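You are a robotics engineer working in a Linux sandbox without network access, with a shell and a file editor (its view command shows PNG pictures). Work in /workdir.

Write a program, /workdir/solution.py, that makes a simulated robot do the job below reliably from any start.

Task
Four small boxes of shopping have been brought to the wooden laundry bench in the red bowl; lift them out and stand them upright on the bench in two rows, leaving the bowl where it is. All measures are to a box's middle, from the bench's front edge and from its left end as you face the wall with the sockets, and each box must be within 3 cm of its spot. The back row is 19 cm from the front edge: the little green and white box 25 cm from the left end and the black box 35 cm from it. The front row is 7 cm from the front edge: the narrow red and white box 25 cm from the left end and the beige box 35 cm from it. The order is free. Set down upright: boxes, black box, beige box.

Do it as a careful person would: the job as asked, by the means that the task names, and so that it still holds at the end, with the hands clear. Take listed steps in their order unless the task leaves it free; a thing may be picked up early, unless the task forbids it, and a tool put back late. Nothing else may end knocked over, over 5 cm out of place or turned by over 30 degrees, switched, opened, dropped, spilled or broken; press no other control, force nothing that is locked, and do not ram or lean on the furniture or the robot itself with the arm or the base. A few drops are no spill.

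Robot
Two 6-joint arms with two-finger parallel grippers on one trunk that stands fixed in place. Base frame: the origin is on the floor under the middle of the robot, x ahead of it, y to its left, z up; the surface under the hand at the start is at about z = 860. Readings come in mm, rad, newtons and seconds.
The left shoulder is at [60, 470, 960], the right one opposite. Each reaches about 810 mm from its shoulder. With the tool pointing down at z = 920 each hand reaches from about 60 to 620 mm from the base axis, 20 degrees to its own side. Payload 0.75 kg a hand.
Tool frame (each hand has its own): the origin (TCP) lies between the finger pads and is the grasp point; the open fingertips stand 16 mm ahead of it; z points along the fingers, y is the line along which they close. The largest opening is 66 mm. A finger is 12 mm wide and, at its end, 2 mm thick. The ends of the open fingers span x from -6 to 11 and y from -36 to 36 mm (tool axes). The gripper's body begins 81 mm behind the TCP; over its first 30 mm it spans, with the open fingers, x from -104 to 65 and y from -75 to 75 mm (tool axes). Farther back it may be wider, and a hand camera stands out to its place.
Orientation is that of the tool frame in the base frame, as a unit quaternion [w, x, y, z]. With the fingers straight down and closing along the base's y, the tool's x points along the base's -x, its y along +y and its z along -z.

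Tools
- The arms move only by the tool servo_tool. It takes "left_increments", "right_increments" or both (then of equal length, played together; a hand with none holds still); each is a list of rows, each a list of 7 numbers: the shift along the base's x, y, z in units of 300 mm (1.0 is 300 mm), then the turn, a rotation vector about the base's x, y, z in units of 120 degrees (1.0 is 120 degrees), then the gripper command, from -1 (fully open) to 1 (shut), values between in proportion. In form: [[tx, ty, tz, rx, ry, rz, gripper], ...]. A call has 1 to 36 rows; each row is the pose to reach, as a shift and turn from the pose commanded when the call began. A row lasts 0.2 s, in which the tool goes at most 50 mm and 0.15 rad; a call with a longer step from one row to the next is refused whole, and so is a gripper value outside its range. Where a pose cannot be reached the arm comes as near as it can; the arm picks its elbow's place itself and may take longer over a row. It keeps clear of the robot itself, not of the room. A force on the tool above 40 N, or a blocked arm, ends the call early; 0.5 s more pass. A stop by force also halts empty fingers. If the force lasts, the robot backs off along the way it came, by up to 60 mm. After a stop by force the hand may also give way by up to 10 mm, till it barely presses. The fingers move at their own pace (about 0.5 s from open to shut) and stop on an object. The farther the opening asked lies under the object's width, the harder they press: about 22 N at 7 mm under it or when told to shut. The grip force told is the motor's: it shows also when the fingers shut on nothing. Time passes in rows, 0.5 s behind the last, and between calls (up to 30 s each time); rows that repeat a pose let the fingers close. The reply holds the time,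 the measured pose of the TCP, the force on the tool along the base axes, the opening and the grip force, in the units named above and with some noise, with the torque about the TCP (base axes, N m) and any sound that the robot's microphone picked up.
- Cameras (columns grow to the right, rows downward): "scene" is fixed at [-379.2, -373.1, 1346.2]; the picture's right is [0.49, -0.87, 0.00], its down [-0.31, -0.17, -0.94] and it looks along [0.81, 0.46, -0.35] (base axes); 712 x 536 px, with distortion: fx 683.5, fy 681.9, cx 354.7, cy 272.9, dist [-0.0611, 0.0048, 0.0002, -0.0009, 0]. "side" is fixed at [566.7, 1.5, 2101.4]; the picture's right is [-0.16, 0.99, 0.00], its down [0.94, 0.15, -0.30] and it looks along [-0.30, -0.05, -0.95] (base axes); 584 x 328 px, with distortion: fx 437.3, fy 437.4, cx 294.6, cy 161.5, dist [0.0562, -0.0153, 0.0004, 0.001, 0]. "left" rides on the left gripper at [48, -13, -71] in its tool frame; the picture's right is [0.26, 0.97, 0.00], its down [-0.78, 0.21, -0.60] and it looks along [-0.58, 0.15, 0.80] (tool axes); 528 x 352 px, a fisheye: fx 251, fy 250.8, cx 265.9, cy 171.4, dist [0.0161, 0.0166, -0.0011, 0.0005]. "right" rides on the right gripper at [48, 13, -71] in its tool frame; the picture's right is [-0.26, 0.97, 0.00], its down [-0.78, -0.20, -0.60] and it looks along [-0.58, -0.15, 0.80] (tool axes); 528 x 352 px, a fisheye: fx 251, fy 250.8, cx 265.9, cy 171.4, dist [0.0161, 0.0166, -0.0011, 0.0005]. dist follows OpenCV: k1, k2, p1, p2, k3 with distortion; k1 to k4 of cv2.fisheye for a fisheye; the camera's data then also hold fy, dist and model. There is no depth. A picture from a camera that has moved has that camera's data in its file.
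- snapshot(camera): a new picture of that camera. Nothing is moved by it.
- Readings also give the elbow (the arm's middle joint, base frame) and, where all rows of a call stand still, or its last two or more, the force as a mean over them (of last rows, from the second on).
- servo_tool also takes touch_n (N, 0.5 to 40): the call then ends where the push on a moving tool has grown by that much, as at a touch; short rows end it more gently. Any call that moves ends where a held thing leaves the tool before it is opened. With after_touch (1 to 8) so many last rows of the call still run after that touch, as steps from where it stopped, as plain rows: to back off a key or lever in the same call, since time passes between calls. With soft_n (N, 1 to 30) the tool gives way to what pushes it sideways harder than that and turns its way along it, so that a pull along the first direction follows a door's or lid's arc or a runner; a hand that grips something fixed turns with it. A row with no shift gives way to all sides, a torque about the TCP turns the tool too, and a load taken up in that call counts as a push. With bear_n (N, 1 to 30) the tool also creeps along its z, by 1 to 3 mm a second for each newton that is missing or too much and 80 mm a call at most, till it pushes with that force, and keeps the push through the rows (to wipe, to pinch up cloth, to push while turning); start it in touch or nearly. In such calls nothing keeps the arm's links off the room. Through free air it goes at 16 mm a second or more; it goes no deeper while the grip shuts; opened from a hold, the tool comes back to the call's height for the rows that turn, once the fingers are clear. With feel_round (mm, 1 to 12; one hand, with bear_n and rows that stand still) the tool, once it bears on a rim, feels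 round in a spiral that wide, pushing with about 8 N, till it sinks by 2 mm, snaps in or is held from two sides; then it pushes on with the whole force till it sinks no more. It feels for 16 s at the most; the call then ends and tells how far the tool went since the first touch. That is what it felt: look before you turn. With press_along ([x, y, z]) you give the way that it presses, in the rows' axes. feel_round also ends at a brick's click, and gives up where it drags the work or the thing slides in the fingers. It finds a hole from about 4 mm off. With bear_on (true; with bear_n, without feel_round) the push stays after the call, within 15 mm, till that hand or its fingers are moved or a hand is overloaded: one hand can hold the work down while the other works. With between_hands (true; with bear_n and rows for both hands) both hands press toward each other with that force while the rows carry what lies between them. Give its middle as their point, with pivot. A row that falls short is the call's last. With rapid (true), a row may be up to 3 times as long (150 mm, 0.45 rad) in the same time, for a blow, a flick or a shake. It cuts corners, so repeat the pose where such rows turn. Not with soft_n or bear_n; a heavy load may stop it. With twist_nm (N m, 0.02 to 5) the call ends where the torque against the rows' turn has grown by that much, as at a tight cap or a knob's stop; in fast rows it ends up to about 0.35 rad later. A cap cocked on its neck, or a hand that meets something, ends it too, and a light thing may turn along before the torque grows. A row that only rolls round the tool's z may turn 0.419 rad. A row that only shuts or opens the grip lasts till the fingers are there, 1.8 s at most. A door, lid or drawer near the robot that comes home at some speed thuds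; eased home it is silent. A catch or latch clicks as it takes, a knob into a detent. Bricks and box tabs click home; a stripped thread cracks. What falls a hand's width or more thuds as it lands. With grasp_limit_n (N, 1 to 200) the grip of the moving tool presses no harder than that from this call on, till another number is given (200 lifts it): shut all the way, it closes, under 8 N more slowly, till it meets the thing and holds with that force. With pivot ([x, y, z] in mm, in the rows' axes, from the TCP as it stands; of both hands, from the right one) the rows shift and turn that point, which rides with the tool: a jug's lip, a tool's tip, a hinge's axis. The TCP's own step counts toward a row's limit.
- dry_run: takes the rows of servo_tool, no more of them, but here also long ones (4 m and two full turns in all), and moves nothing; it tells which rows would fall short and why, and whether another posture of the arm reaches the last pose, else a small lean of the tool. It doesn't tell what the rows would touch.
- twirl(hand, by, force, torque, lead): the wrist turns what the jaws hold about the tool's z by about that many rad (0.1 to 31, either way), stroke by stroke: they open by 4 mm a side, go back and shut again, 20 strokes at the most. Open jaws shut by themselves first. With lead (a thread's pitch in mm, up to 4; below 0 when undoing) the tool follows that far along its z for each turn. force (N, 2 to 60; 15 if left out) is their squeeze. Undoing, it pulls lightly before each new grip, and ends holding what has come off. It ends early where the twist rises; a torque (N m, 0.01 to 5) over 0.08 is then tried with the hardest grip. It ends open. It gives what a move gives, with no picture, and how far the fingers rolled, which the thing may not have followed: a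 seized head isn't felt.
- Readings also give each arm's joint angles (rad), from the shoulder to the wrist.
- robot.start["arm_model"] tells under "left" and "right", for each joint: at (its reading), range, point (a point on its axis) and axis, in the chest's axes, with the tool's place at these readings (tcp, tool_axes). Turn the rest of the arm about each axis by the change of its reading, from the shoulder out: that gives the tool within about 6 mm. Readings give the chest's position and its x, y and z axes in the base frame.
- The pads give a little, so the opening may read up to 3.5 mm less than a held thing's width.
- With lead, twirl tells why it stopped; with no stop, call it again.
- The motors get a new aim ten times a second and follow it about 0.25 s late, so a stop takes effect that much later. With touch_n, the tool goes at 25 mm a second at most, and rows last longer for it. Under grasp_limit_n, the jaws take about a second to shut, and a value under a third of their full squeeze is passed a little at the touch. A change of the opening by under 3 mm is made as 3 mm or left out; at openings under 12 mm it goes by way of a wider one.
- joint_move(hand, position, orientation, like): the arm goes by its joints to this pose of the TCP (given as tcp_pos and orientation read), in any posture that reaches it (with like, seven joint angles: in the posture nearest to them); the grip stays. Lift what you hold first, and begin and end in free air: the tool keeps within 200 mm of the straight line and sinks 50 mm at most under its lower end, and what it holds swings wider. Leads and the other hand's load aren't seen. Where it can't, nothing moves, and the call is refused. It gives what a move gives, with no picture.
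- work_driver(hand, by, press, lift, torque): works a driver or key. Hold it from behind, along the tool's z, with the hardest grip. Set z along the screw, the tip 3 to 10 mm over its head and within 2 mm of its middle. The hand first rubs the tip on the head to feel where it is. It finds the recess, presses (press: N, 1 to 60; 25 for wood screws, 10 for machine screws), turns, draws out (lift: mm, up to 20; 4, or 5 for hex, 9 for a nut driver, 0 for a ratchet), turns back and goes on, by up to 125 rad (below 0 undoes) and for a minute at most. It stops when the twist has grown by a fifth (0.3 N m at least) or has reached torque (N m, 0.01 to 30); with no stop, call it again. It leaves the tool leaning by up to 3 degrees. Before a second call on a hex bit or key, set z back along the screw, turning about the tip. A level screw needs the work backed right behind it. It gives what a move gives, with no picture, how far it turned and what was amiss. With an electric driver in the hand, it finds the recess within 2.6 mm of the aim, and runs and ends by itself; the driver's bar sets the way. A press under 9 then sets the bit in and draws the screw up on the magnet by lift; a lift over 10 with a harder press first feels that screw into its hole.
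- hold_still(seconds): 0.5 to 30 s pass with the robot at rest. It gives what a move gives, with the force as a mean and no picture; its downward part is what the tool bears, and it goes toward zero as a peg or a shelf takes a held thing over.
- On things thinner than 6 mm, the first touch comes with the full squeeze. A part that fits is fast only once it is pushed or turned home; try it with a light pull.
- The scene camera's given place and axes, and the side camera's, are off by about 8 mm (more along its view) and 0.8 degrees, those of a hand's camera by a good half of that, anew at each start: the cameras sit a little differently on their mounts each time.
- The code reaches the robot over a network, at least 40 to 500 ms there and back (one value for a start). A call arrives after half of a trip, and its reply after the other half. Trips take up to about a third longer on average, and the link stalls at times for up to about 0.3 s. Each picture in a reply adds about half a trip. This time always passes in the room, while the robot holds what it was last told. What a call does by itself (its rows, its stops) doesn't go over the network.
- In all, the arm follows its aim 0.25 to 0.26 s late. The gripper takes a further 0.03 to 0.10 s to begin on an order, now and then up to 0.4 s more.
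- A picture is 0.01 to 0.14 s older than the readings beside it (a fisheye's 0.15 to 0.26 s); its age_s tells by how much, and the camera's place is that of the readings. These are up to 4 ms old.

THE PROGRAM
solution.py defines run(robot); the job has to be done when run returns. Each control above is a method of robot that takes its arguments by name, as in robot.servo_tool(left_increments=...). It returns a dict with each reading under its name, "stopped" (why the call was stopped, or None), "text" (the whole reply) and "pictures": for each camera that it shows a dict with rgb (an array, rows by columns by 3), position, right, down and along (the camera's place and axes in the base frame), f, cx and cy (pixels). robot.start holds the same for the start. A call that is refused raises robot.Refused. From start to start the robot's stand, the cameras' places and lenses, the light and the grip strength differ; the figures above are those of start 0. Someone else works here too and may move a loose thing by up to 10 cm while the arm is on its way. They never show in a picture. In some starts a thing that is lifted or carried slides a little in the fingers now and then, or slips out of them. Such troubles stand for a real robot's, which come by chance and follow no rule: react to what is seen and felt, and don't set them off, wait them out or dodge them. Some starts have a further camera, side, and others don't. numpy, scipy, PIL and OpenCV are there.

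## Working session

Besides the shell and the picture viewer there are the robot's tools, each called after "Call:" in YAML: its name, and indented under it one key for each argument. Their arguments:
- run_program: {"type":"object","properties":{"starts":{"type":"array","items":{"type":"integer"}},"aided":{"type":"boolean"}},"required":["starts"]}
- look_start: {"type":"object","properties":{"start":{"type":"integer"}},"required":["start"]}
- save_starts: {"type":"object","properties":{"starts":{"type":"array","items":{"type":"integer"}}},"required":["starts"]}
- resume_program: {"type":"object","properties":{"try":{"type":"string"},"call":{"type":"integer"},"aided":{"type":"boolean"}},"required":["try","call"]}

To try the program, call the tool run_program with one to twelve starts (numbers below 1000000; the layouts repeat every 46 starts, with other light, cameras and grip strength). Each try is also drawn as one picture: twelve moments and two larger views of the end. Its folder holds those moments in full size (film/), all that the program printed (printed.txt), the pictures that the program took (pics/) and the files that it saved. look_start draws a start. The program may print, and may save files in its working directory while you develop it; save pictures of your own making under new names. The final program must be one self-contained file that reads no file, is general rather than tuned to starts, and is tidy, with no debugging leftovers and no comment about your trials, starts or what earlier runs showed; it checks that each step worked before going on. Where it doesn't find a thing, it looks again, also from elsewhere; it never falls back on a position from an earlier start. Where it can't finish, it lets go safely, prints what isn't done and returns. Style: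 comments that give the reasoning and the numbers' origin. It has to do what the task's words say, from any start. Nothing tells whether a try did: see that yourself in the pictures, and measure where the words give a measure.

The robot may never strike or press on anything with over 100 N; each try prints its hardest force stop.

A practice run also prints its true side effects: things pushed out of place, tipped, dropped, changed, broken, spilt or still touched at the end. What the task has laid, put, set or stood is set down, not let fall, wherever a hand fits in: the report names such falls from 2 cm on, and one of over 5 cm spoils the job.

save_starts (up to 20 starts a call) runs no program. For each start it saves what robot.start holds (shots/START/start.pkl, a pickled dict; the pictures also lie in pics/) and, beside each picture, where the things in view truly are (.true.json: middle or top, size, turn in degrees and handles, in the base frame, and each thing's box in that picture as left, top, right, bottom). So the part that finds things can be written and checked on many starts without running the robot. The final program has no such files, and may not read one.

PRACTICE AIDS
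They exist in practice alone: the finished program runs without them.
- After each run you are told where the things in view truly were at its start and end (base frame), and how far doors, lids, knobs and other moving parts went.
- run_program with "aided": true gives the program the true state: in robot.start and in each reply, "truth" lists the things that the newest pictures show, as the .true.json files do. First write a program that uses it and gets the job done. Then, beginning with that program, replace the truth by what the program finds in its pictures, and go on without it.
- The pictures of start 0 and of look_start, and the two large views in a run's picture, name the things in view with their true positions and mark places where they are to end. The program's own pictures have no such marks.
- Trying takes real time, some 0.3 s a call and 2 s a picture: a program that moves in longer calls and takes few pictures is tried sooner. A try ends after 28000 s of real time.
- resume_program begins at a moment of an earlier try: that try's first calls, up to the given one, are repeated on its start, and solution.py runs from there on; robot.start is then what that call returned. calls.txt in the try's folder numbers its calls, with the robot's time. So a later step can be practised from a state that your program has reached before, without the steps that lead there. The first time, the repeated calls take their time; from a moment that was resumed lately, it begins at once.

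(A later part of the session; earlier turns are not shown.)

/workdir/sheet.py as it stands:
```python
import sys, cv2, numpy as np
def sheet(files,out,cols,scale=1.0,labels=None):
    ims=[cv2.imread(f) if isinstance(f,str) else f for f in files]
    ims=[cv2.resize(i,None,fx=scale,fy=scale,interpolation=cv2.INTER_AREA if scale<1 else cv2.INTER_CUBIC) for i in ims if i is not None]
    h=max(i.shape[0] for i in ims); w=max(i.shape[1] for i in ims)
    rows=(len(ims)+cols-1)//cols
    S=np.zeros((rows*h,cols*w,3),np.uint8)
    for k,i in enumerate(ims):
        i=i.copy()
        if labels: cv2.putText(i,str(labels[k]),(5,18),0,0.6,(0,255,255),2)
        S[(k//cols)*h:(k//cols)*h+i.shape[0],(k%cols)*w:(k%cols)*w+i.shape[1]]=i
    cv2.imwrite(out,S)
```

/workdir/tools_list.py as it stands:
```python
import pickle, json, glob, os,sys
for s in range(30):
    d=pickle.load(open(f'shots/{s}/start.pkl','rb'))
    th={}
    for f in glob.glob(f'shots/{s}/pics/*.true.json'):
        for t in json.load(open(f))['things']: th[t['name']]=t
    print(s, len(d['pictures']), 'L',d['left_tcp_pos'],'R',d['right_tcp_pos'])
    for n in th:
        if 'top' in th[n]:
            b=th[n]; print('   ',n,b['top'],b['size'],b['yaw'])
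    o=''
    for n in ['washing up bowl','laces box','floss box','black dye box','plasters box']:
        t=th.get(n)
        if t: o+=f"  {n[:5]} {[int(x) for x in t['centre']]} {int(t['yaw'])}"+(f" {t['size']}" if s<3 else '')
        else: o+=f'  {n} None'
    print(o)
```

View /workdir/view/scenes.png

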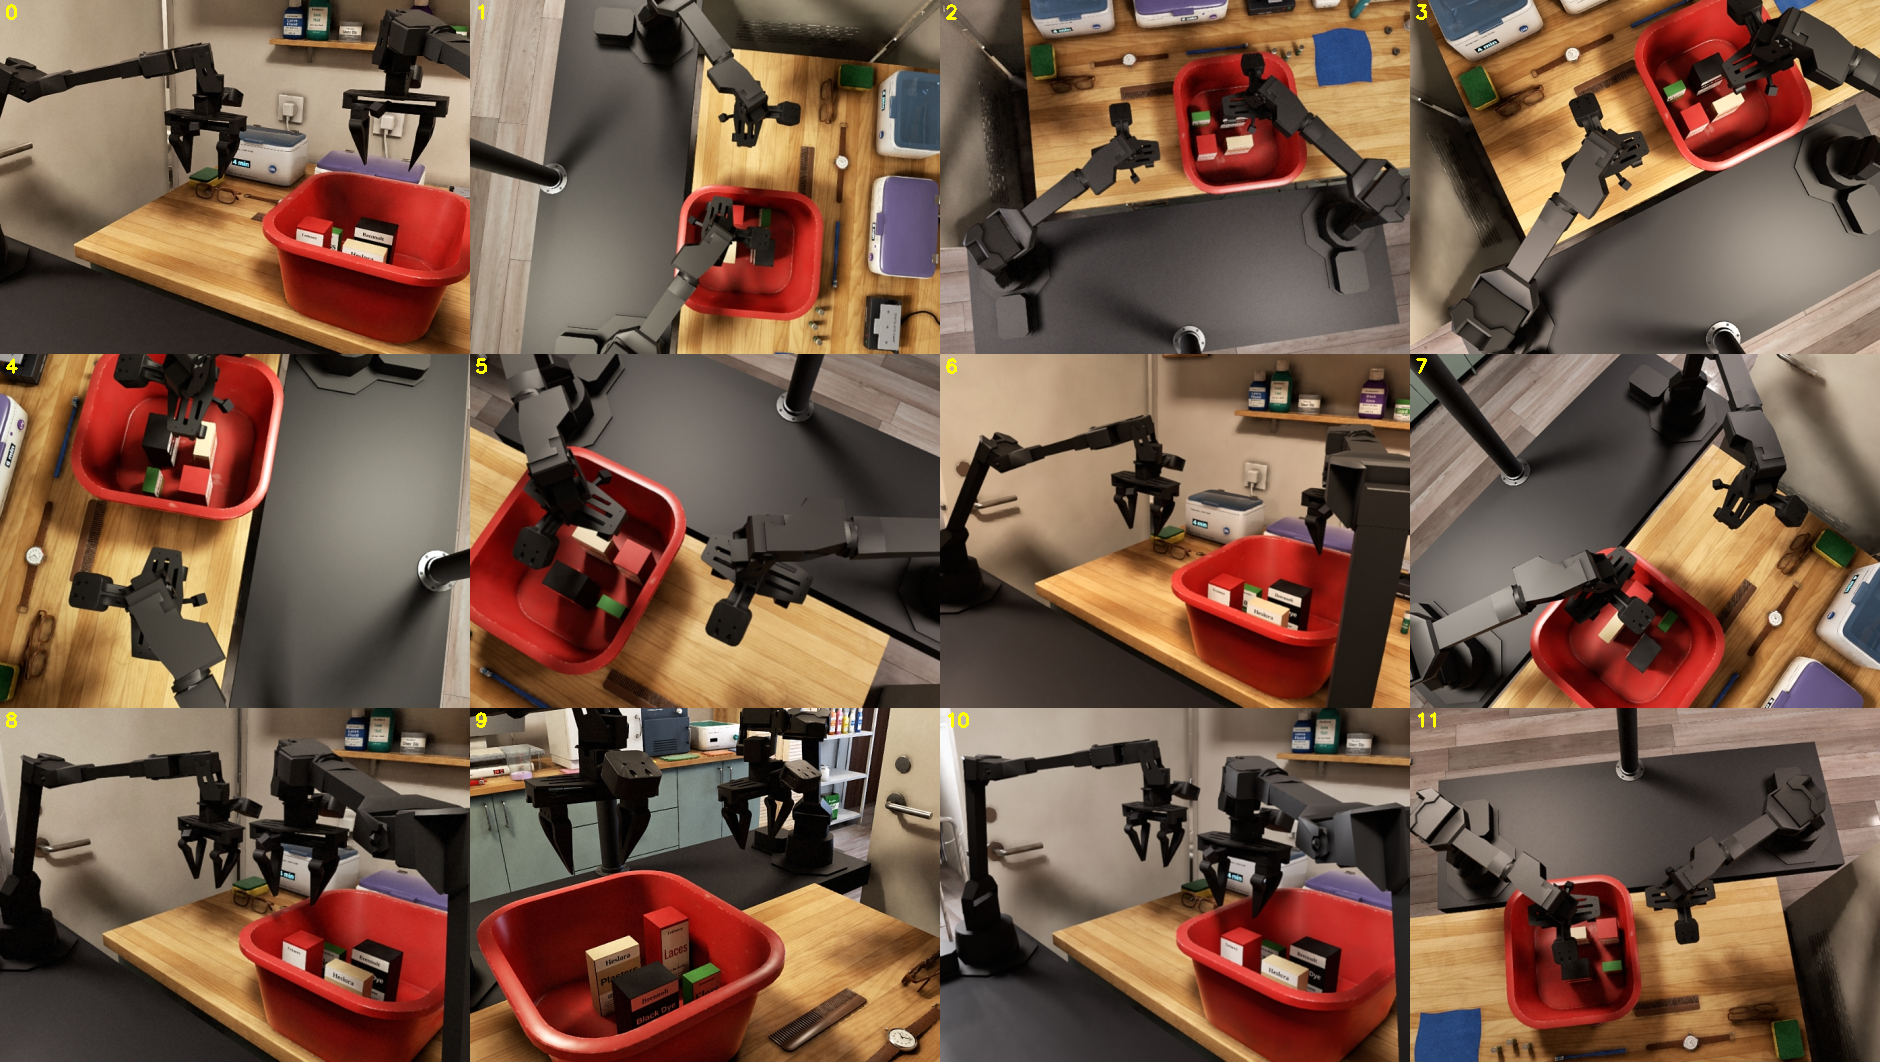

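View /workdir/view/sides.png

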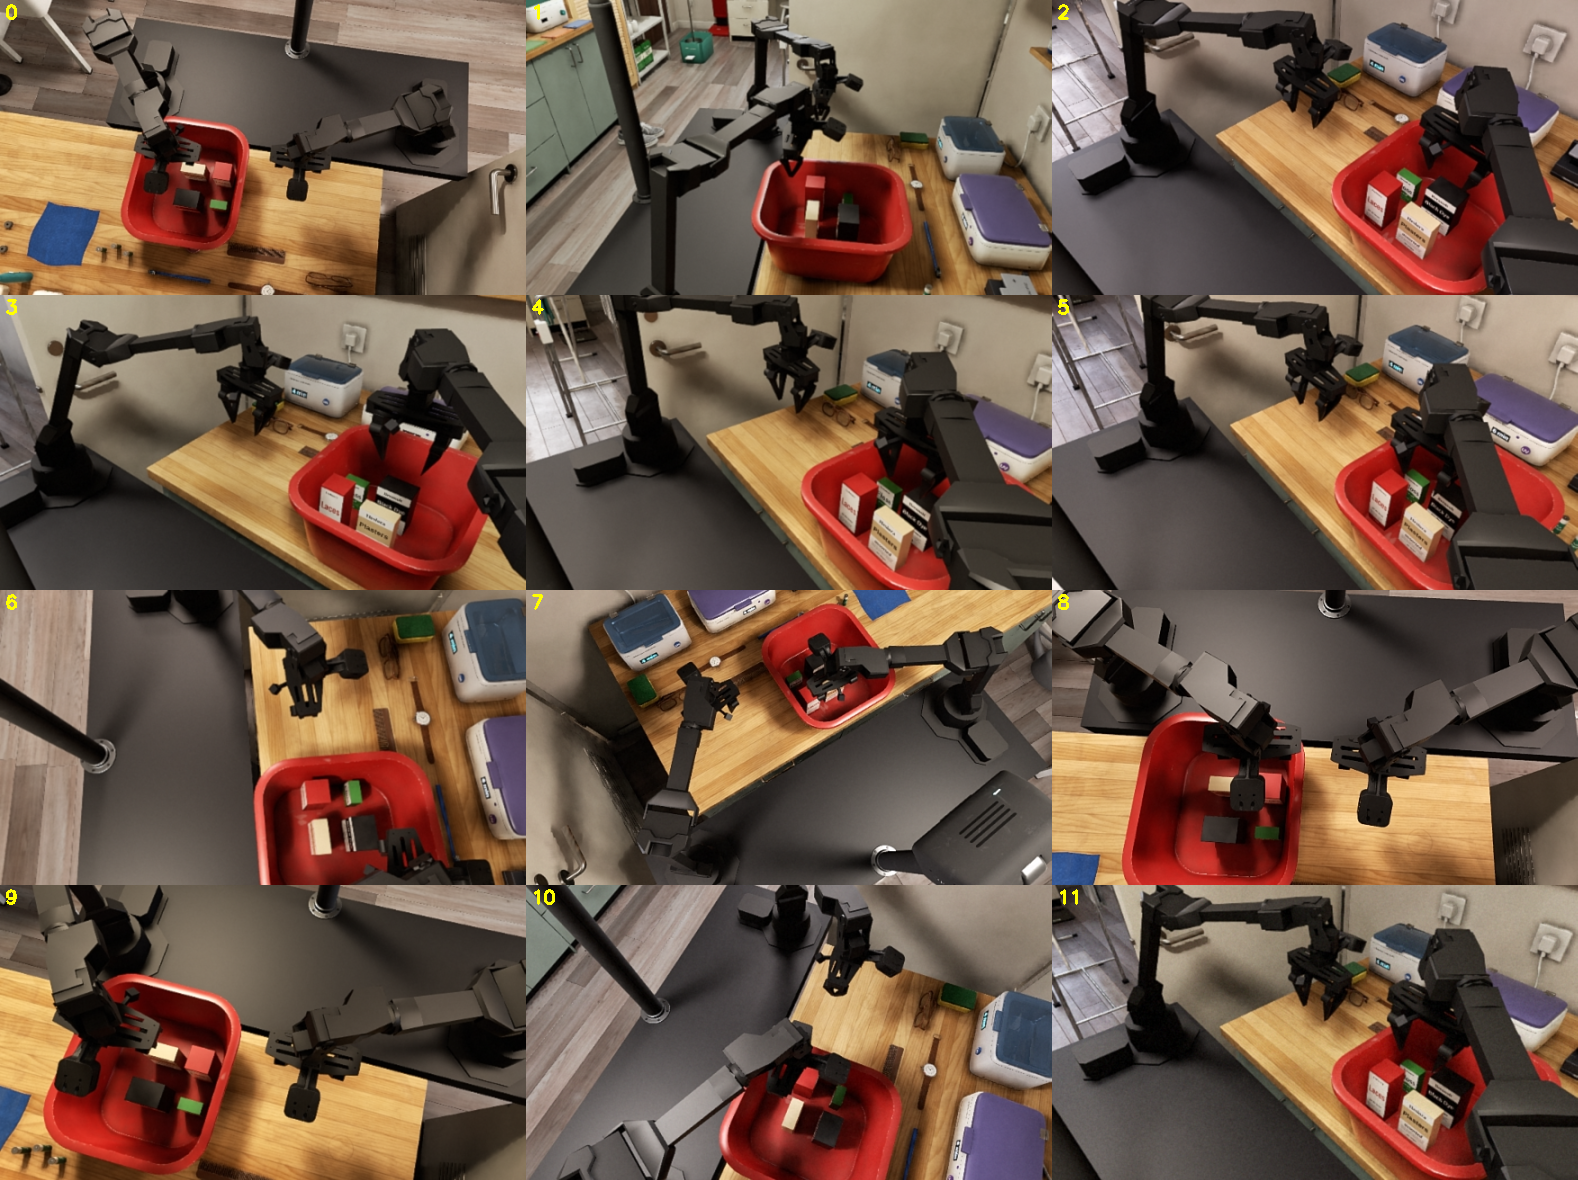

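```bash
cd /workdir; cat > cam.py <<'E'
import numpy as np, cv2
def project(p,P):
    P=np.asarray(P,float).reshape(-1,3)-p['position']
    X=P@p['right'];Y=P@p['down'];Z=P@p['along']
    d=p.get('dist',[0]*5)
    if p.get('model')=='fisheye':
        r=np.hypot(X,Y); th=np.arctan2(r,Z); t2=th*th
        s=th*(1+t2*(d[0]+t2*(d[1]+t2*(d[2]+t2*d[3]))))/np.maximum(r,1e-9)
        x,y=X*s,Y*s
    else:
        x,y=X/Z,Y/Z; r2=x*x+y*y; k=1+r2*(d[0]+r2*(d[1]+r2*d[4]))
        x,y=x*k+2*d[2]*x*y+d[3]*(r2+2*x*x), y*k+d[2]*(r2+2*y*y)+2*d[3]*x*y
    return np.c_[p['f']*x+p['cx'],p.get('fy',p['f'])*y+p['cy']]
def line(img,p,a,b,col,S=1):
    pts=project(p,np.linspace(a,b,30))
    cv2.polylines(img,[(((pts+.5)*S-.5)*16).astype(np.int32)],False,col,1,cv2.LINE_AA,4)
def boxwire(img,p,c,size,yaw,col,S=1):
    a=np.radians(yaw); R=np.array([[np.cos(a),-np.sin(a),0],[np.sin(a),np.cos(a),0],[0,0,1]])
    import itertools
    V=[np.array(v) for v in itertools.product([-.5,.5],repeat=3)]
    for i in range(8):
        for j in range(i):
            if np.abs(V[i]-V[j]).sum()==1: line(img,p,c+R@(V[i]*size),c+R@(V[j]*size),col,S)
E
python3 -c "
from sheet import *
from cam import *
import pickle,json
out=[]
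for s in [0,3,6,9]:
    d=pickle.load(open(f'shots/{s}/start.pkl','rb'))
    for c in ['scene','left','right']:
        p=d['pictures'][c]; im=p['rgb'][...,::-1].copy()
        line(im,p,[210,330,860],[210,-400,860],(0,255,0))
        line(im,p,[210,330,860],[700,330,860],(0,255,0))
        line(im,p,[221,300,860],[221,-400,860],(255,255,0))
        line(im,p,[221,300,860],[700,300,860],(255,255,0))
        for t in json.load(open(f'shots/{s}/pics/000_scene.true.json'))['things']:
            if 'box' in t['name']: boxwire(im,p,np.array(t['centre']),np.array(t['size']),t['yaw'],(255,255,0))
        if c=='scene': im=cv2.resize(im,(468,352))
        out.append(im)
sheet(out,'view/a.png',3,1.0)
"
```

```text
(no output)
```

View /workdir/view/a.png

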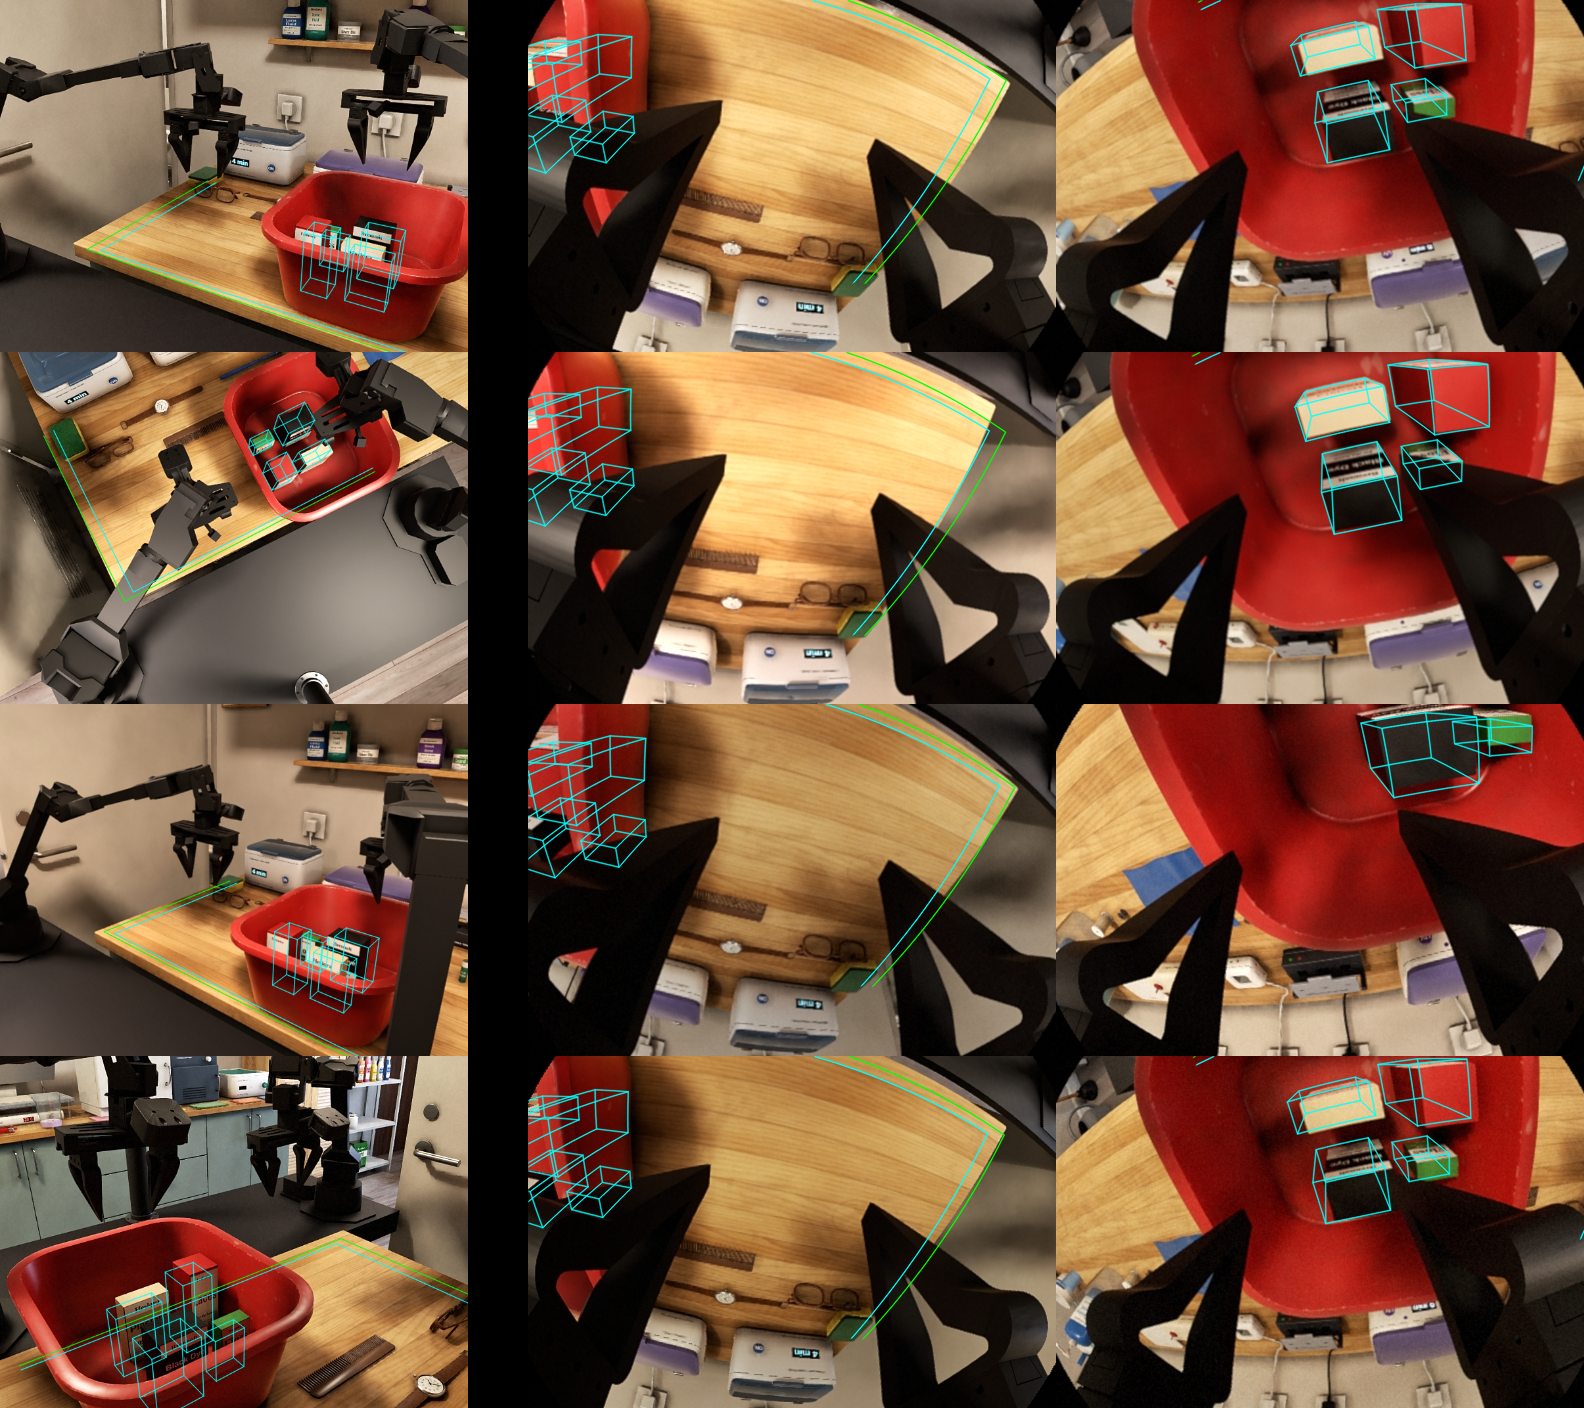

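```bash
cd /workdir; python3 -c "
from sheet import *
a=cv2.imread('shots/0/pics/000_scene.png')[0:290,470:712]
b=cv2.imread('shots/9/pics/000_scene.png')[0:290,50:320]
c=cv2.imread('shots/9/pics/000_scene.png')[246:536,130:420]
d=cv2.imread('shots/4/pics/000_scene.png')[246:536,130:400]
e=cv2.imread('shots/8/pics/000_scene.png')[20:310,380:680]
f=cv2.imread('shots/3/pics/000_right.png')[0:290,200:480]
sheet([(255*(i/255.)**0.6).astype(np.uint8) for i in [a,b,c,d,e,f]],'view/a.png',3,2.0)
"
```

```text
(no output)
```

View /workdir/view/a.png

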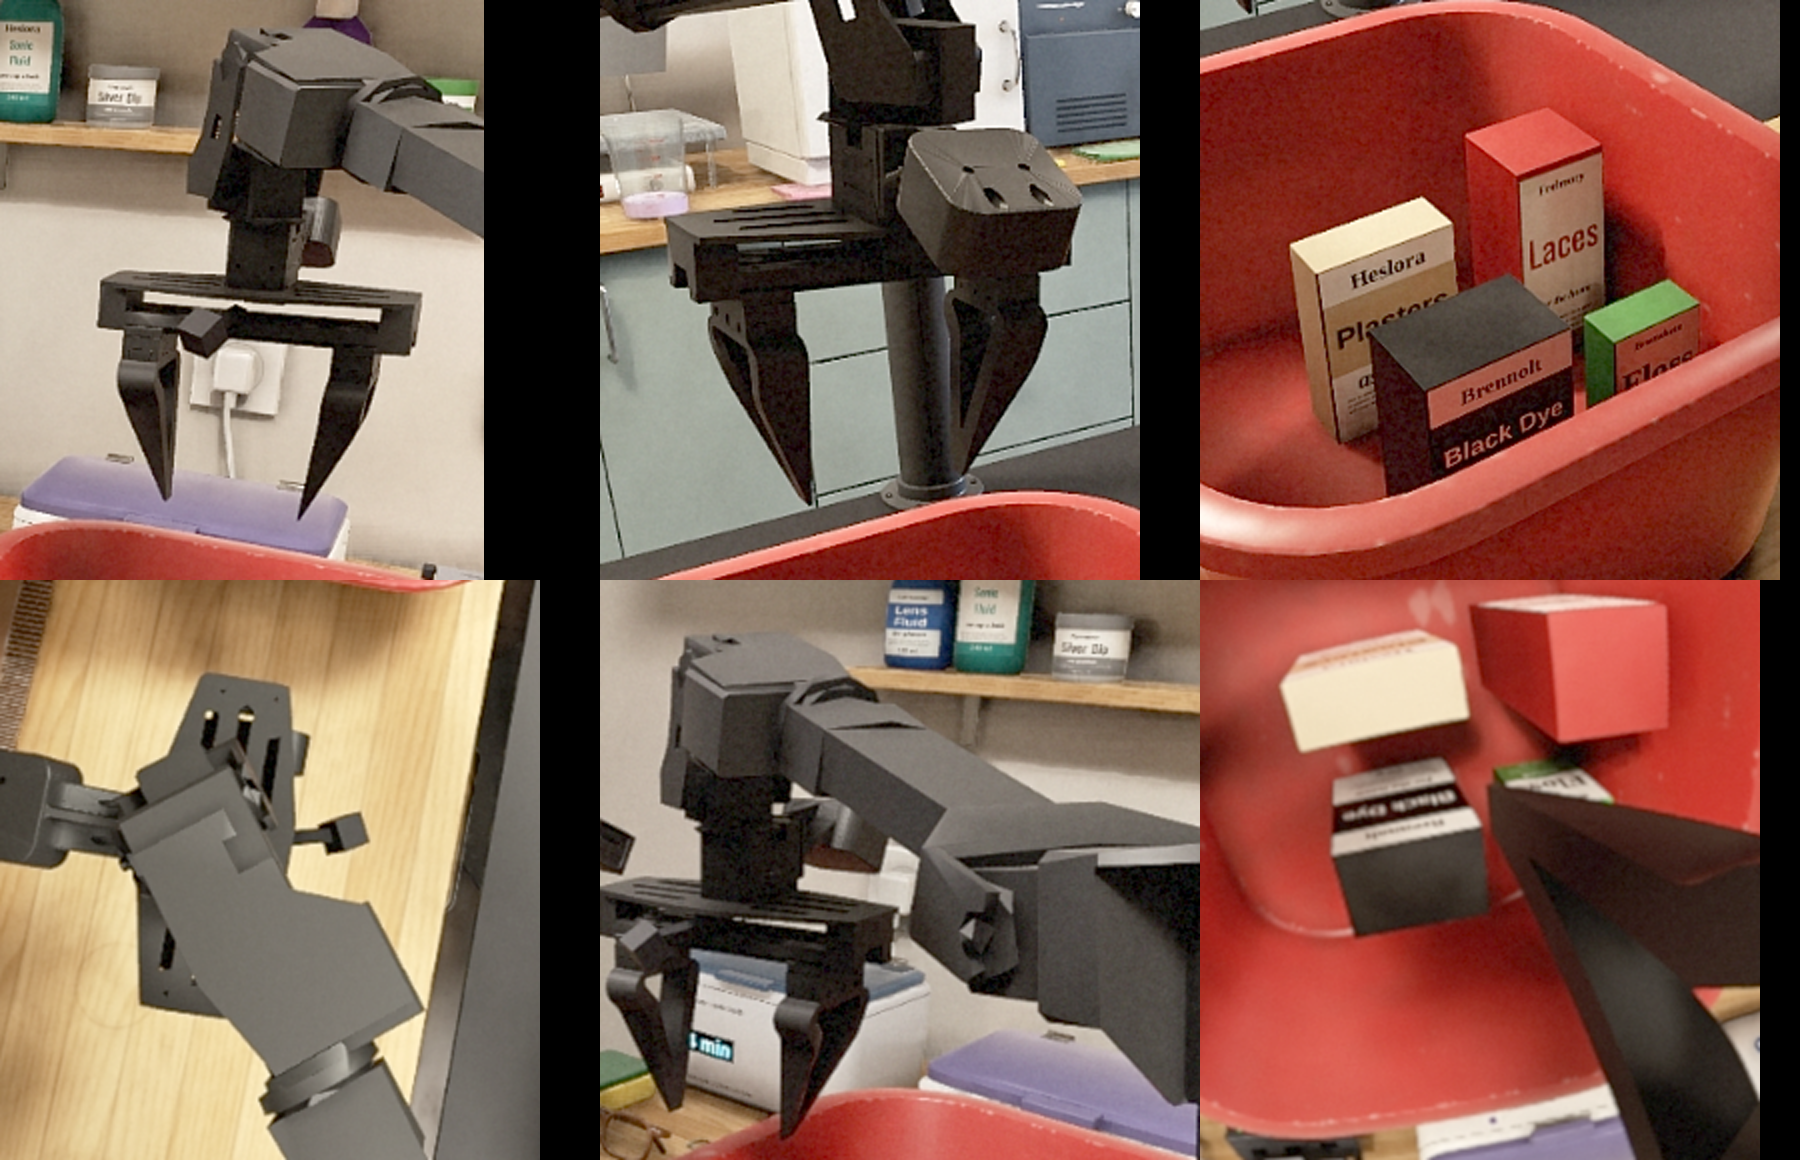

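```bash
cd /workdir; mkdir -p dev; cat > dev/kin.py <<'E'
import numpy as np
from scipy.spatial.transform import Rotation as Rot
def rot(v): return Rot.from_rotvec(v).as_matrix()
def quat(q): return Rot.from_quat([q[1],q[2],q[3],q[0]]).as_matrix()
def fk(m,q,chest=np.array([0,0,960.])):
    R=np.eye(3); t=np.zeros(3); pts=[];axes=[]
    for p,a,q0,qq in zip(m['point'],m['axis'],m['at'],q):
        p=np.array(p);a=np.array(a)
        pts.append(R@p+t+chest); axes.append(R@a)
        Rj=rot(a*(qq-q0))
        t=R@(p-Rj@p)+t; R=R@Rj
    return R@np.array(m['tcp'])+t+chest, R@np.array(m['tool_axes']).T, np.array(pts), np.array(axes)
E
python3 -c "
import pickle,sys
sys.path.insert(0,'dev')
from kin import *
np.set_printoptions(precision=3,suppress=True)
for s in (0,1,2):
  d=pickle.load(open(f'shots/{s}/start.pkl','rb'))
  for h in ('left','right'):
    m=d['arm_model'][h]
    p,R,pts,ax=fk(m,[0]*7)
    if s==0: print(h,p,R,pts,ax,sep='\n')
    else: print(p)
"
cat > solution.py <<'E'
import pickle, time
import numpy as np
from scipy.spatial.transform import Rotation as Rot
def rot(v): return Rot.from_rotvec(v).as_matrix()
def quat(q): return Rot.from_quat([q[1],q[2],q[3],q[0]]).as_matrix()
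DOWN=np.diag([-1.,1,-1])
def ori(yaw,lean): return rot([0,0,np.radians(yaw)])@rot([0,-np.radians(lean),0])@DOWN
def run(robot):
    log=[robot.start]
    cmd={h:(np.array(robot.start[h+'_tcp_pos']),quat(robot.start[h+'_orientation'])) for h in('left','right')}
    def go(h,p,R,g=-1,hold=2):
        p0,R0=cmd[h]; p=np.array(p,float)
        rv=Rot.from_matrix(R@R0.T).as_rotvec()
        n=int(max(np.linalg.norm(p-p0)/25,np.linalg.norm(rv)/.1))+1
        rows=[list((p-p0)*k/n/300)+list(rv*k/n/np.radians(120))+[g] for k in list(range(1,n+1))+[n]*hold]
        t=time.time()
        r=robot.servo_tool(**{h+'_increments':rows})
        cmd[h]=(p,R)
        e=Rot.from_matrix(quat(r[h+'_orientation'])@R.T).as_rotvec()
        print(h,'cmd',p,'err',np.round(r[h+'_tcp_pos']-p,1),np.degrees(e).round(1),'F',r[h+'_wrist_force'],r['stopped'],list(r['pictures']),'t',r['time'],'real',round(time.time()-t,1))
        log.append(r)
        return r
    def snap(c):
        t=time.time(); r=robot.snapshot(camera=c); log.append(r); print('snap',list(r),round(time.time()-t,1))
        return r
    print(robot.start.keys())
    r=go('left',[270,180,1080],ori(0,0)); print(r['text'])
    r=snap('left'); print(r['text'])
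    go('right',[300,-250,1100],ori(0,-15)); snap('right')
    go('right',[330,-270,1080],ori(45,0)); snap('right')
    go('right',[360,-260,1070],ori(90,0)); snap('right')
    go('right',[360,-260,1070],ori(90,20)); snap('right')
    go('right',[315,-195,1040],ori(90,30)); snap('right')
    go('right',[315,-177,1010],ori(90,30)); snap('right')
    go('right',[405,-260,1040],ori(90,10)); snap('right')
    go('right',[405,-252,1000],ori(90,10)); snap('right')
    go('right',[350,-260,1080],ori(90,10)); snap('right')
    go('right',[270,-20,1080],ori(70,25)); snap('right')
    go('right',[270,-300,1100],ori(20,0)); snap('right')
    go('left',[280,100,1000],ori(0,0)); snap('left')
    go('left',[280,100,1000],ori(-90,0)); snap('left')
    go('left',[300,50,1000],ori(-90,20)); snap('left')
    go('left',[400,100,1000],ori(-90,0)); snap('left')
    r=robot.dry_run(left_increments=[[0,-1.2,0,0,0,0,-1]]); print(r)
    r=robot.hold_still(seconds=1); print(r['text'], list(r))
    pickle.dump(log,open('log.pkl','wb'))
E
```

```text
left
[ 119.292  469.968 1759.695]
[[ 1.     0.001 -0.001]
 [-0.001  1.    -0.   ]
 [ 0.001  0.     1.   ]]
[[  60.     470.     912.   ]
 [  60.     470.     960.   ]
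 [  60.     470.     960.   ]
 [ 119.523  470.017 1259.969]
 [ 119.442  470.042 1459.997]
 [ 119.446  470.01  1559.978]
 [ 119.424  469.977 1664.787]]
[[ 0.  0. -1.]
 [ 0.  1.  0.]
 [ 0.  0.  0.]
 [ 0.  1.  0.]
 [ 0.  0. -1.]
 [ 0.  1.  0.]
 [ 0.  0. -1.]]
right
[ 119.406 -470.045 1759.785]
[[ 1.    -0.001 -0.001]
 [ 0.001  1.    -0.   ]
 [ 0.001  0.     1.   ]]
[[  60.    -470.     911.9  ]
 [  60.    -470.     960.   ]
 [  60.    -470.     960.   ]
 [ 119.576 -469.95  1259.958]
 [ 119.484 -469.998 1459.954]
 [ 119.494 -469.983 1559.973]
 [ 119.453 -469.993 1664.779]]
[[ 0.  0.  1.]
 [-0.  1.  0.]
 [ 0.  0.  0.]
 [-0.  1. -0.]
 [-0. -0.  1.]
 [-0.  1.  0.]
 [-0. -0.  1.]]
[ 119.535  470.027 1759.692]
[ 119.373 -470.001 1759.775]
[ 119.438  469.987 1759.683]
[ 119.352 -470.001 1759.827]
```

Call:
run_program:
  starts: [0]
  aided: true

```text
start 0: the program ran to its end; ended at 40 s after 34 calls; force stops 0; side effects: none; picture: runs/003_start0/film.png
truly, at the start (base frame, mm): laces box middle [315.0, -160.0, 924.0], turned -90.0 degrees; laundry bench top [441.0, -570.0, 860.0], turned -90.0 degrees; floss box middle [405.0, -160.0, 899.0], turned -90.0 degrees; black dye box middle [405.0, -250.0, 914.0], turned -90.0 degrees; plasters box middle [315.0, -250.0, 914.0], turned -90.0 degrees; washing up bowl middle [360.0, -250.0, 935.0], turned 0.0 degrees; comb middle [520.0, -30.0, 862.0], turned -90.0 degrees; mouth guard middle [529.0, -220.0, 865.0], turned -90.0 degrees; folded glasses middle [570.0, 190.0, 881.0], turned -90.0 degrees; rechargeable battery middle [580.0, -400.0, 885.0], turned -90.0 degrees; rechargeable battery middle [565.0, -440.0, 885.0], turned -90.0 degrees; toothbrush middle [620.0, -243.0, 869.0],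 turned 180.0 degrees; wristwatch middle [620.0, 20.0, 865.0], turned -90.0 degrees; rechargeable battery middle [580.0, -480.0, 885.0], turned -90.0 degrees; laundry bench left top drawer middle [399.0, 25.0, 659.0], slid to 0.0 (shut 0.0, open 390.0); ultraviolet steriliser start button middle [707.0, -240.0, 900.0], slid to -0.0 (shut 0.0, open 3.0)
truly, at the end (base frame, mm): laces box middle [315.0, -160.0, 924.0], turned -90.0 degrees; laundry bench top [441.0, -570.0, 860.0], turned -90.0 degrees; floss box middle [405.0, -160.0, 899.0], turned -90.0 degrees; black dye box middle [405.0, -250.0, 914.0], turned -90.0 degrees; plasters box middle [315.0, -250.0, 914.0], turned -90.0 degrees; washing up bowl middle [360.0, -250.0, 935.0], turned 0.0 degrees; folded glasses middle [570.0, 190.0, 881.0], turned -90.0 degrees; comb middle [520.0, -30.0, 862.0], turned -90.0 degrees; wristwatch middle [620.0, 20.0, 865.0], turned -90.0 degrees; ultrasonic cleaner start button middle [712.0, 100.0, 915.0], slid to -0.0 (shut 0.0, open 3.0); sponge middle [643.0, 271.0, 876.0]; laundry bench left top drawer middle [399.0, 25.0, 659.0], slid to 0.0 (shut 0.0, open 390.0); mouth guard middle [529.0, -220.0, 865.0], turned -90.0 degrees; rechargeable battery middle [580.0, -400.0, 885.0], turned -90.0 degrees; rechargeable battery middle [565.0, -440.0, 885.0], turned -90.0 degrees; ultrasonic cleaner lid middle [788.0, 160.0, 986.0], turned to -0.0 degrees (shut 0.0, open 100.0)
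truly, parts that move: laundry bench left top drawer slides from 0 (shut) to 390 (open) mm: 0 at the start, 0 to 0 on the way, 0 at the end; ultraviolet steriliser start button slides from 0 (shut) to 3 (open) mm: -0 at the start, -0 to -0 on the way, -0 at the end; battery charger contact lid turns from 0 (shut) to 160 (open) degrees: -0 at the start, -0 to -0 on the way, -0 at the end; ultraviolet steriliser lid turns from 0 (shut) to 100 (open) degrees: -0 at the start, -0 to -0 on the way, -0 at the end; ultrasonic cleaner start button slides from 0 (shut) to 3 (open) mm: -0 at the start, -0 to -0 on the way, -0 at the end; ultrasonic cleaner lid turns from 0 (shut) to 100 (open) degrees: -0 at the start, -0 to -0 on the way, -0 at the end
': 1, 'foot_top_z': [859.0, 871.0]}, {'name': 'sponge', 'centre': [643.0, 271.0, 876.0], 'corners': [[687.0, 241.0, 889.0], [687.0, 301.0, 863.0], [598.0, 301.0, 863.0], [598.0, 241.0, 863.0]], 'top_z': 892.0}, {'name': 'ultrasonic cleaner start button', 'centre': [712.0, 100.0, 915.0], 'handles': [[710.0, 100.0, 915.0]], 'moves': 'slides', 'axis': [1.0, 0.0, 0.0], 'now': -0.0, 'shut_open': [0.0, 3.0]}, {'name': 'laundry bench left top drawer', 'centre': [399.0, 25.0, 659.0], 'handles': [[198.0, 25.0, 749.0]], 'moves': 'slides', 'axis': [-1.0, 0.0, 0.0], 'now': 0.0, 'shut_open': [0.0, 390.0]}, {'name': 'mouth guard', 'centre': [529.0, -220.0, 865.0], 'size': [64.0, 39.0, 10.0], 'yaw': -90.0, 'tilt': 0, 'foot_top_z': [860.0, 870.0]}, {'name': 'rechargeable battery', 'centre': [580.0, -400.0, 885.0], 'size': [14.0, 14.0, 50.0], 'yaw': -90.0, 'tilt': 0, 'foot_top_z': [860.0, 910.0]}, {'name': 'rechargeable battery', 'centre': [565.0, -440.0, 885.0], 'size': [14.0, 14.0, 50.0], 'yaw': -90.0, 'tilt': 0, 'foot_top_z': [860.0, 910.0]}, {'name':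 'ultrasonic cleaner lid', 'centre': [788.0, 160.0, 986.0], 'handles': [[708.0, 160.0, 986.0]], 'moves': 'turns', 'axis': [0.0, 1.0, 0.0], 'pivot': [860.0, 160.0, 990.0], 'now': -0.0, 'shut_open': [0.0, 100.0]}], 'pictures': {}}
time: 40.3
left_tcp_pos: [397.3, 98.1, 1007.1]
left_orientation: [-0.011, 0.705, 0.709, -0.011]
left_wrist_force: [-15.5, 15.1, -5.5]
left_mean force: [-15.88, 16.5, -7.48]
left_wrist_torque: [-0.28, -0.16, 0.08]
left_width: 65.9
left_grasp_force: 0.0
left_joint angles: [0.824, 0.55, 0.0, 0.948, 0.023, 1.667, -0.74]
left_elbow: [200.9, 317.9, 1185.0]
right_tcp_pos: [270.4, -299.0, 1098.9]
right_orientation: [-0.007, -0.175, 0.985, 0.001]
right_wrist_force: [5.2, 4.3, 1.6]
right_mean force: [5.62, 4.8, 1.56]
right_wrist_torque: [0.13, -0.09, 0.0]
right_width: 65.9
right_grasp_force: 0.0
right_joint angles: [0.677, -0.278, 0.0, 1.735, 0.009, 1.695, 0.325]
right_elbow: [41.0, -486.0, 1265.2]
chest position: [-0.1, -0.2, 959.8]
chest axes: [[1.0, 0.0, 0.0], [0.0, 1.0, 0.0], [0.0, 0.0, 1.0]] ['stopped', 'text', 'time', 'left_tcp_pos', 'left_orientation', 'left_wrist_force', 'left_mean force', 'left_wrist_torque', 'left_width', 'left_grasp_force', 'left_joint angles', 'left_elbow', 'right_tcp_pos', 'right_orientation', 'right_wrist_force', 'right_mean force', 'right_wrist_torque', 'right_width', 'right_grasp_force', 'right_joint angles', 'right_elbow', 'chest position', 'chest axes', 'truth', 'pictures']
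```

```bash
cd /workdir; ls runs/003_start0 runs/003_start0/pics | head -30; cut -c1-330 runs/003_start0/printed.txt | grep -v -E "^(left_|right_|chest)" | head -60; cat runs/003_start0/calls.txt | cut -c1-150 | head -5
```

```text
runs/003_start0:
calls.txt
film
film.png
log.pkl
pics
printed.txt
solution.py

runs/003_start0/pics:
000_left.json
000_left.png
000_right.json
000_right.png
000_scene.json
000_scene.png
000_side.json
000_side.png
002_left.json
002_left.png
004_right.json
004_right.png
007_right.json
007_right.png
009_right.json
009_right.png
011_right.json
011_right.png
014_right.json
014_right.png
dict_keys(['stopped', 'text', 'time', 'left_tcp_pos', 'left_orientation', 'left_wrist_force', 'left_wrist_torque', 'left_width', 'left_grasp_force', 'left_joint angles', 'left_elbow', 'right_tcp_pos', 'right_orientation', 'right_wrist_force', 'right_wrist_torque', 'right_width', 'right_grasp_force', 'right_joint angles', 'right_
left cmd [ 270.  180. 1080.] err [ 1.6 -3.4 -0.6] [0.7 0.6 0.2] F [9.6, -14.0, 6.6] None [] t 2.2 real 2.4
time: 2.2
left joints allow a turn about the tool's z of: [3.84, -2.094]
snap ['stopped', 'text', 'taken', 'truth', 'pictures'] 0.7
taken
right cmd [ 300. -250. 1100.] err [ 0.1 -0.2  5.1] [ 0.5 -1.2  0.1] F [0.2, 1.3, 5.2] None [] t 3.9 real 1.8
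snap ['stopped', 'text', 'taken', 'truth', 'pictures'] 0.6
right cmd [ 330. -270. 1080.] err [ 1.6  1.3 -3.8] [0.  1.4 0. ] F [13.1, 9.1, 6.4] None [] t 6.9 real 3.0
snap ['stopped', 'text', 'taken', 'truth', 'pictures'] 0.9
right cmd [ 360. -260. 1070.] err [-4.1 -1.1  0.7] [ 0.2  1.2 -0.2] F [-9.0, -4.9, -3.8] None [] t 9.7 real 2.8
snap ['stopped', 'text', 'taken', 'truth', 'pictures'] 0.7
right cmd [ 360. -260. 1070.] err [ 1.1  0.1 -5.3] [-0.4  2.3  0.2] F [14.2, 7.1, 6.1] None [] t 11.7 real 2.0
snap ['stopped', 'text', 'taken', 'truth', 'pictures'] 0.8
right cmd [ 315. -195. 1040.] err [ 0.1 -2.7 -4.7] [-0.5  1.9  0.4] F [12.5, 7.4, 4.1] None [] t 13.6 real 2.1
snap ['stopped', 'text', 'taken', 'truth', 'pictures'] 0.9
right cmd [ 315. -177. 1010.] err [-0.4 -3.2  4.9] [0.7 0.6 0.3] F [1.9, -0.9, 6.4] None [] t 15.2 real 1.6
snap ['stopped', 'text', 'taken', 'truth', 'pictures'] 0.7
right cmd [ 405. -260. 1040.] err [-2.5 -1.8 -1.5] [0.6 1.4 0.1] F [-13.0, -7.0, -6.1] None [] t 17.5 real 2.6
snap ['stopped', 'text', 'taken', 'truth', 'pictures'] 0.8
right cmd [ 405. -252. 1000.] err [ 0.1 -2.4  5.3] [ 0.6  0.9 -0.1] F [2.2, 1.0, 6.4] None [] t 19.1 real 1.7
snap ['stopped', 'text', 'taken', 'truth', 'pictures'] 1.0
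right cmd [ 350. -260. 1080.] err [ 2.2 -0.5 -9. ] [-0.3  2.8  0.2] F [1.6, -0.1, -8.4] None [] t 21.0 real 2.1
snap ['stopped', 'text', 'taken', 'truth', 'pictures'] 0.7
right cmd [ 270.  -20. 1080.] err [-0.9 -4.6 -1.9] [-0.2  0.9  0.5] F [-6.2, -14.2, -5.8] None [] t 24.4 real 4.2
snap ['stopped', 'text', 'taken', 'truth', 'pictures'] 1.1
right cmd [ 270. -300. 1100.] err [ 1.4  2.6 -0.7] [0.2 0.7 0.3] F [9.2, 8.1, 6.0] None [] t 27.9 real 4.1
snap ['stopped', 'text', 'taken', 'truth', 'pictures'] 0.7
left cmd [ 280.  100. 1000.] err [-3.7  3.7  7.1] [-0.2  0.   0.1] F [-7.6, 14.3, -3.4] None [] t 30.0 real 2.4
snap ['stopped', 'text', 'taken', 'truth', 'pictures'] 0.9
left cmd [ 280.  100. 1000.] err [-1.9  3.4  5.8] [0.2 1.5 0.2] F [-9.3, 14.3, -6.3] None [] t 34.4 real 5.0
snap ['stopped', 'text', 'taken', 'truth', 'pictures'] 0.6
left cmd [ 300.   50. 1000.] err [-0.1  0.9  6.4] [ 0.2  1.4 -0.7] F [2.6, -4.7, 6.2] None [] t 36.3 real 2.2
snap ['stopped', 'text', 'taken', 'truth', 'pictures'] 0.9
left cmd [ 400.  100. 1000.] err [-3.  -1.8  6.9] [-0.   1.9  0.3] F [-17.3, 17.8, -9.1] None [] t 38.5 real 2.3
snap ['stopped', 'text', 'taken', 'truth', 'pictures'] 0.6
{'stopped': None, 'text': 'left hand would fall short: row 1 (row 1: the arm is stretched; short by 297.0 mm and 0.0 rad; no clear posture reaches the last pose from here)', 'left hand would fall short': 'row 1 (row 1: the arm is stretched; short by 297.0 mm and 0.0 rad; no clear posture reaches the last pose from here)', 'truth
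time: 40.3
1 2.2 s servo_tool
2 2.3 s snapshot
3 3.9 s servo_tool
4 4.0 s snapshot
5 6.9 s servo_tool
```

```bash
cd /workdir; mv cam.py sheet.py dev/; rm tools_list.py; cat > dev/overlay.py <<'E'
import sys,pickle
sys.path.insert(0,'/workdir/dev')
from sheet import *
from cam import *
log=pickle.load(open(sys.argv[1],'rb'))
T={t['name']:t for t in log[0]['truth']}
out=[]
for r in log[1:]:
    for c,p in r['pictures'].items():
        im=p['rgb'][...,::-1].copy()
        line(im,p,[210,330,860],[210,-400,860],(0,255,0))
        line(im,p,[210,330,860],[700,330,860],(0,255,0))
        for t in T.values():
            if 'box' in t['name']: boxwire(im,p,np.array(t['centre']),np.array(t['size']),t['yaw'],(255,255,0))
        out.append(im)
sheet(out,'view/a.png',4,0.95,list(range(len(out))))
E
python3 dev/overlay.py runs/003_start0/log.pkl
```

```text
(no output)
```

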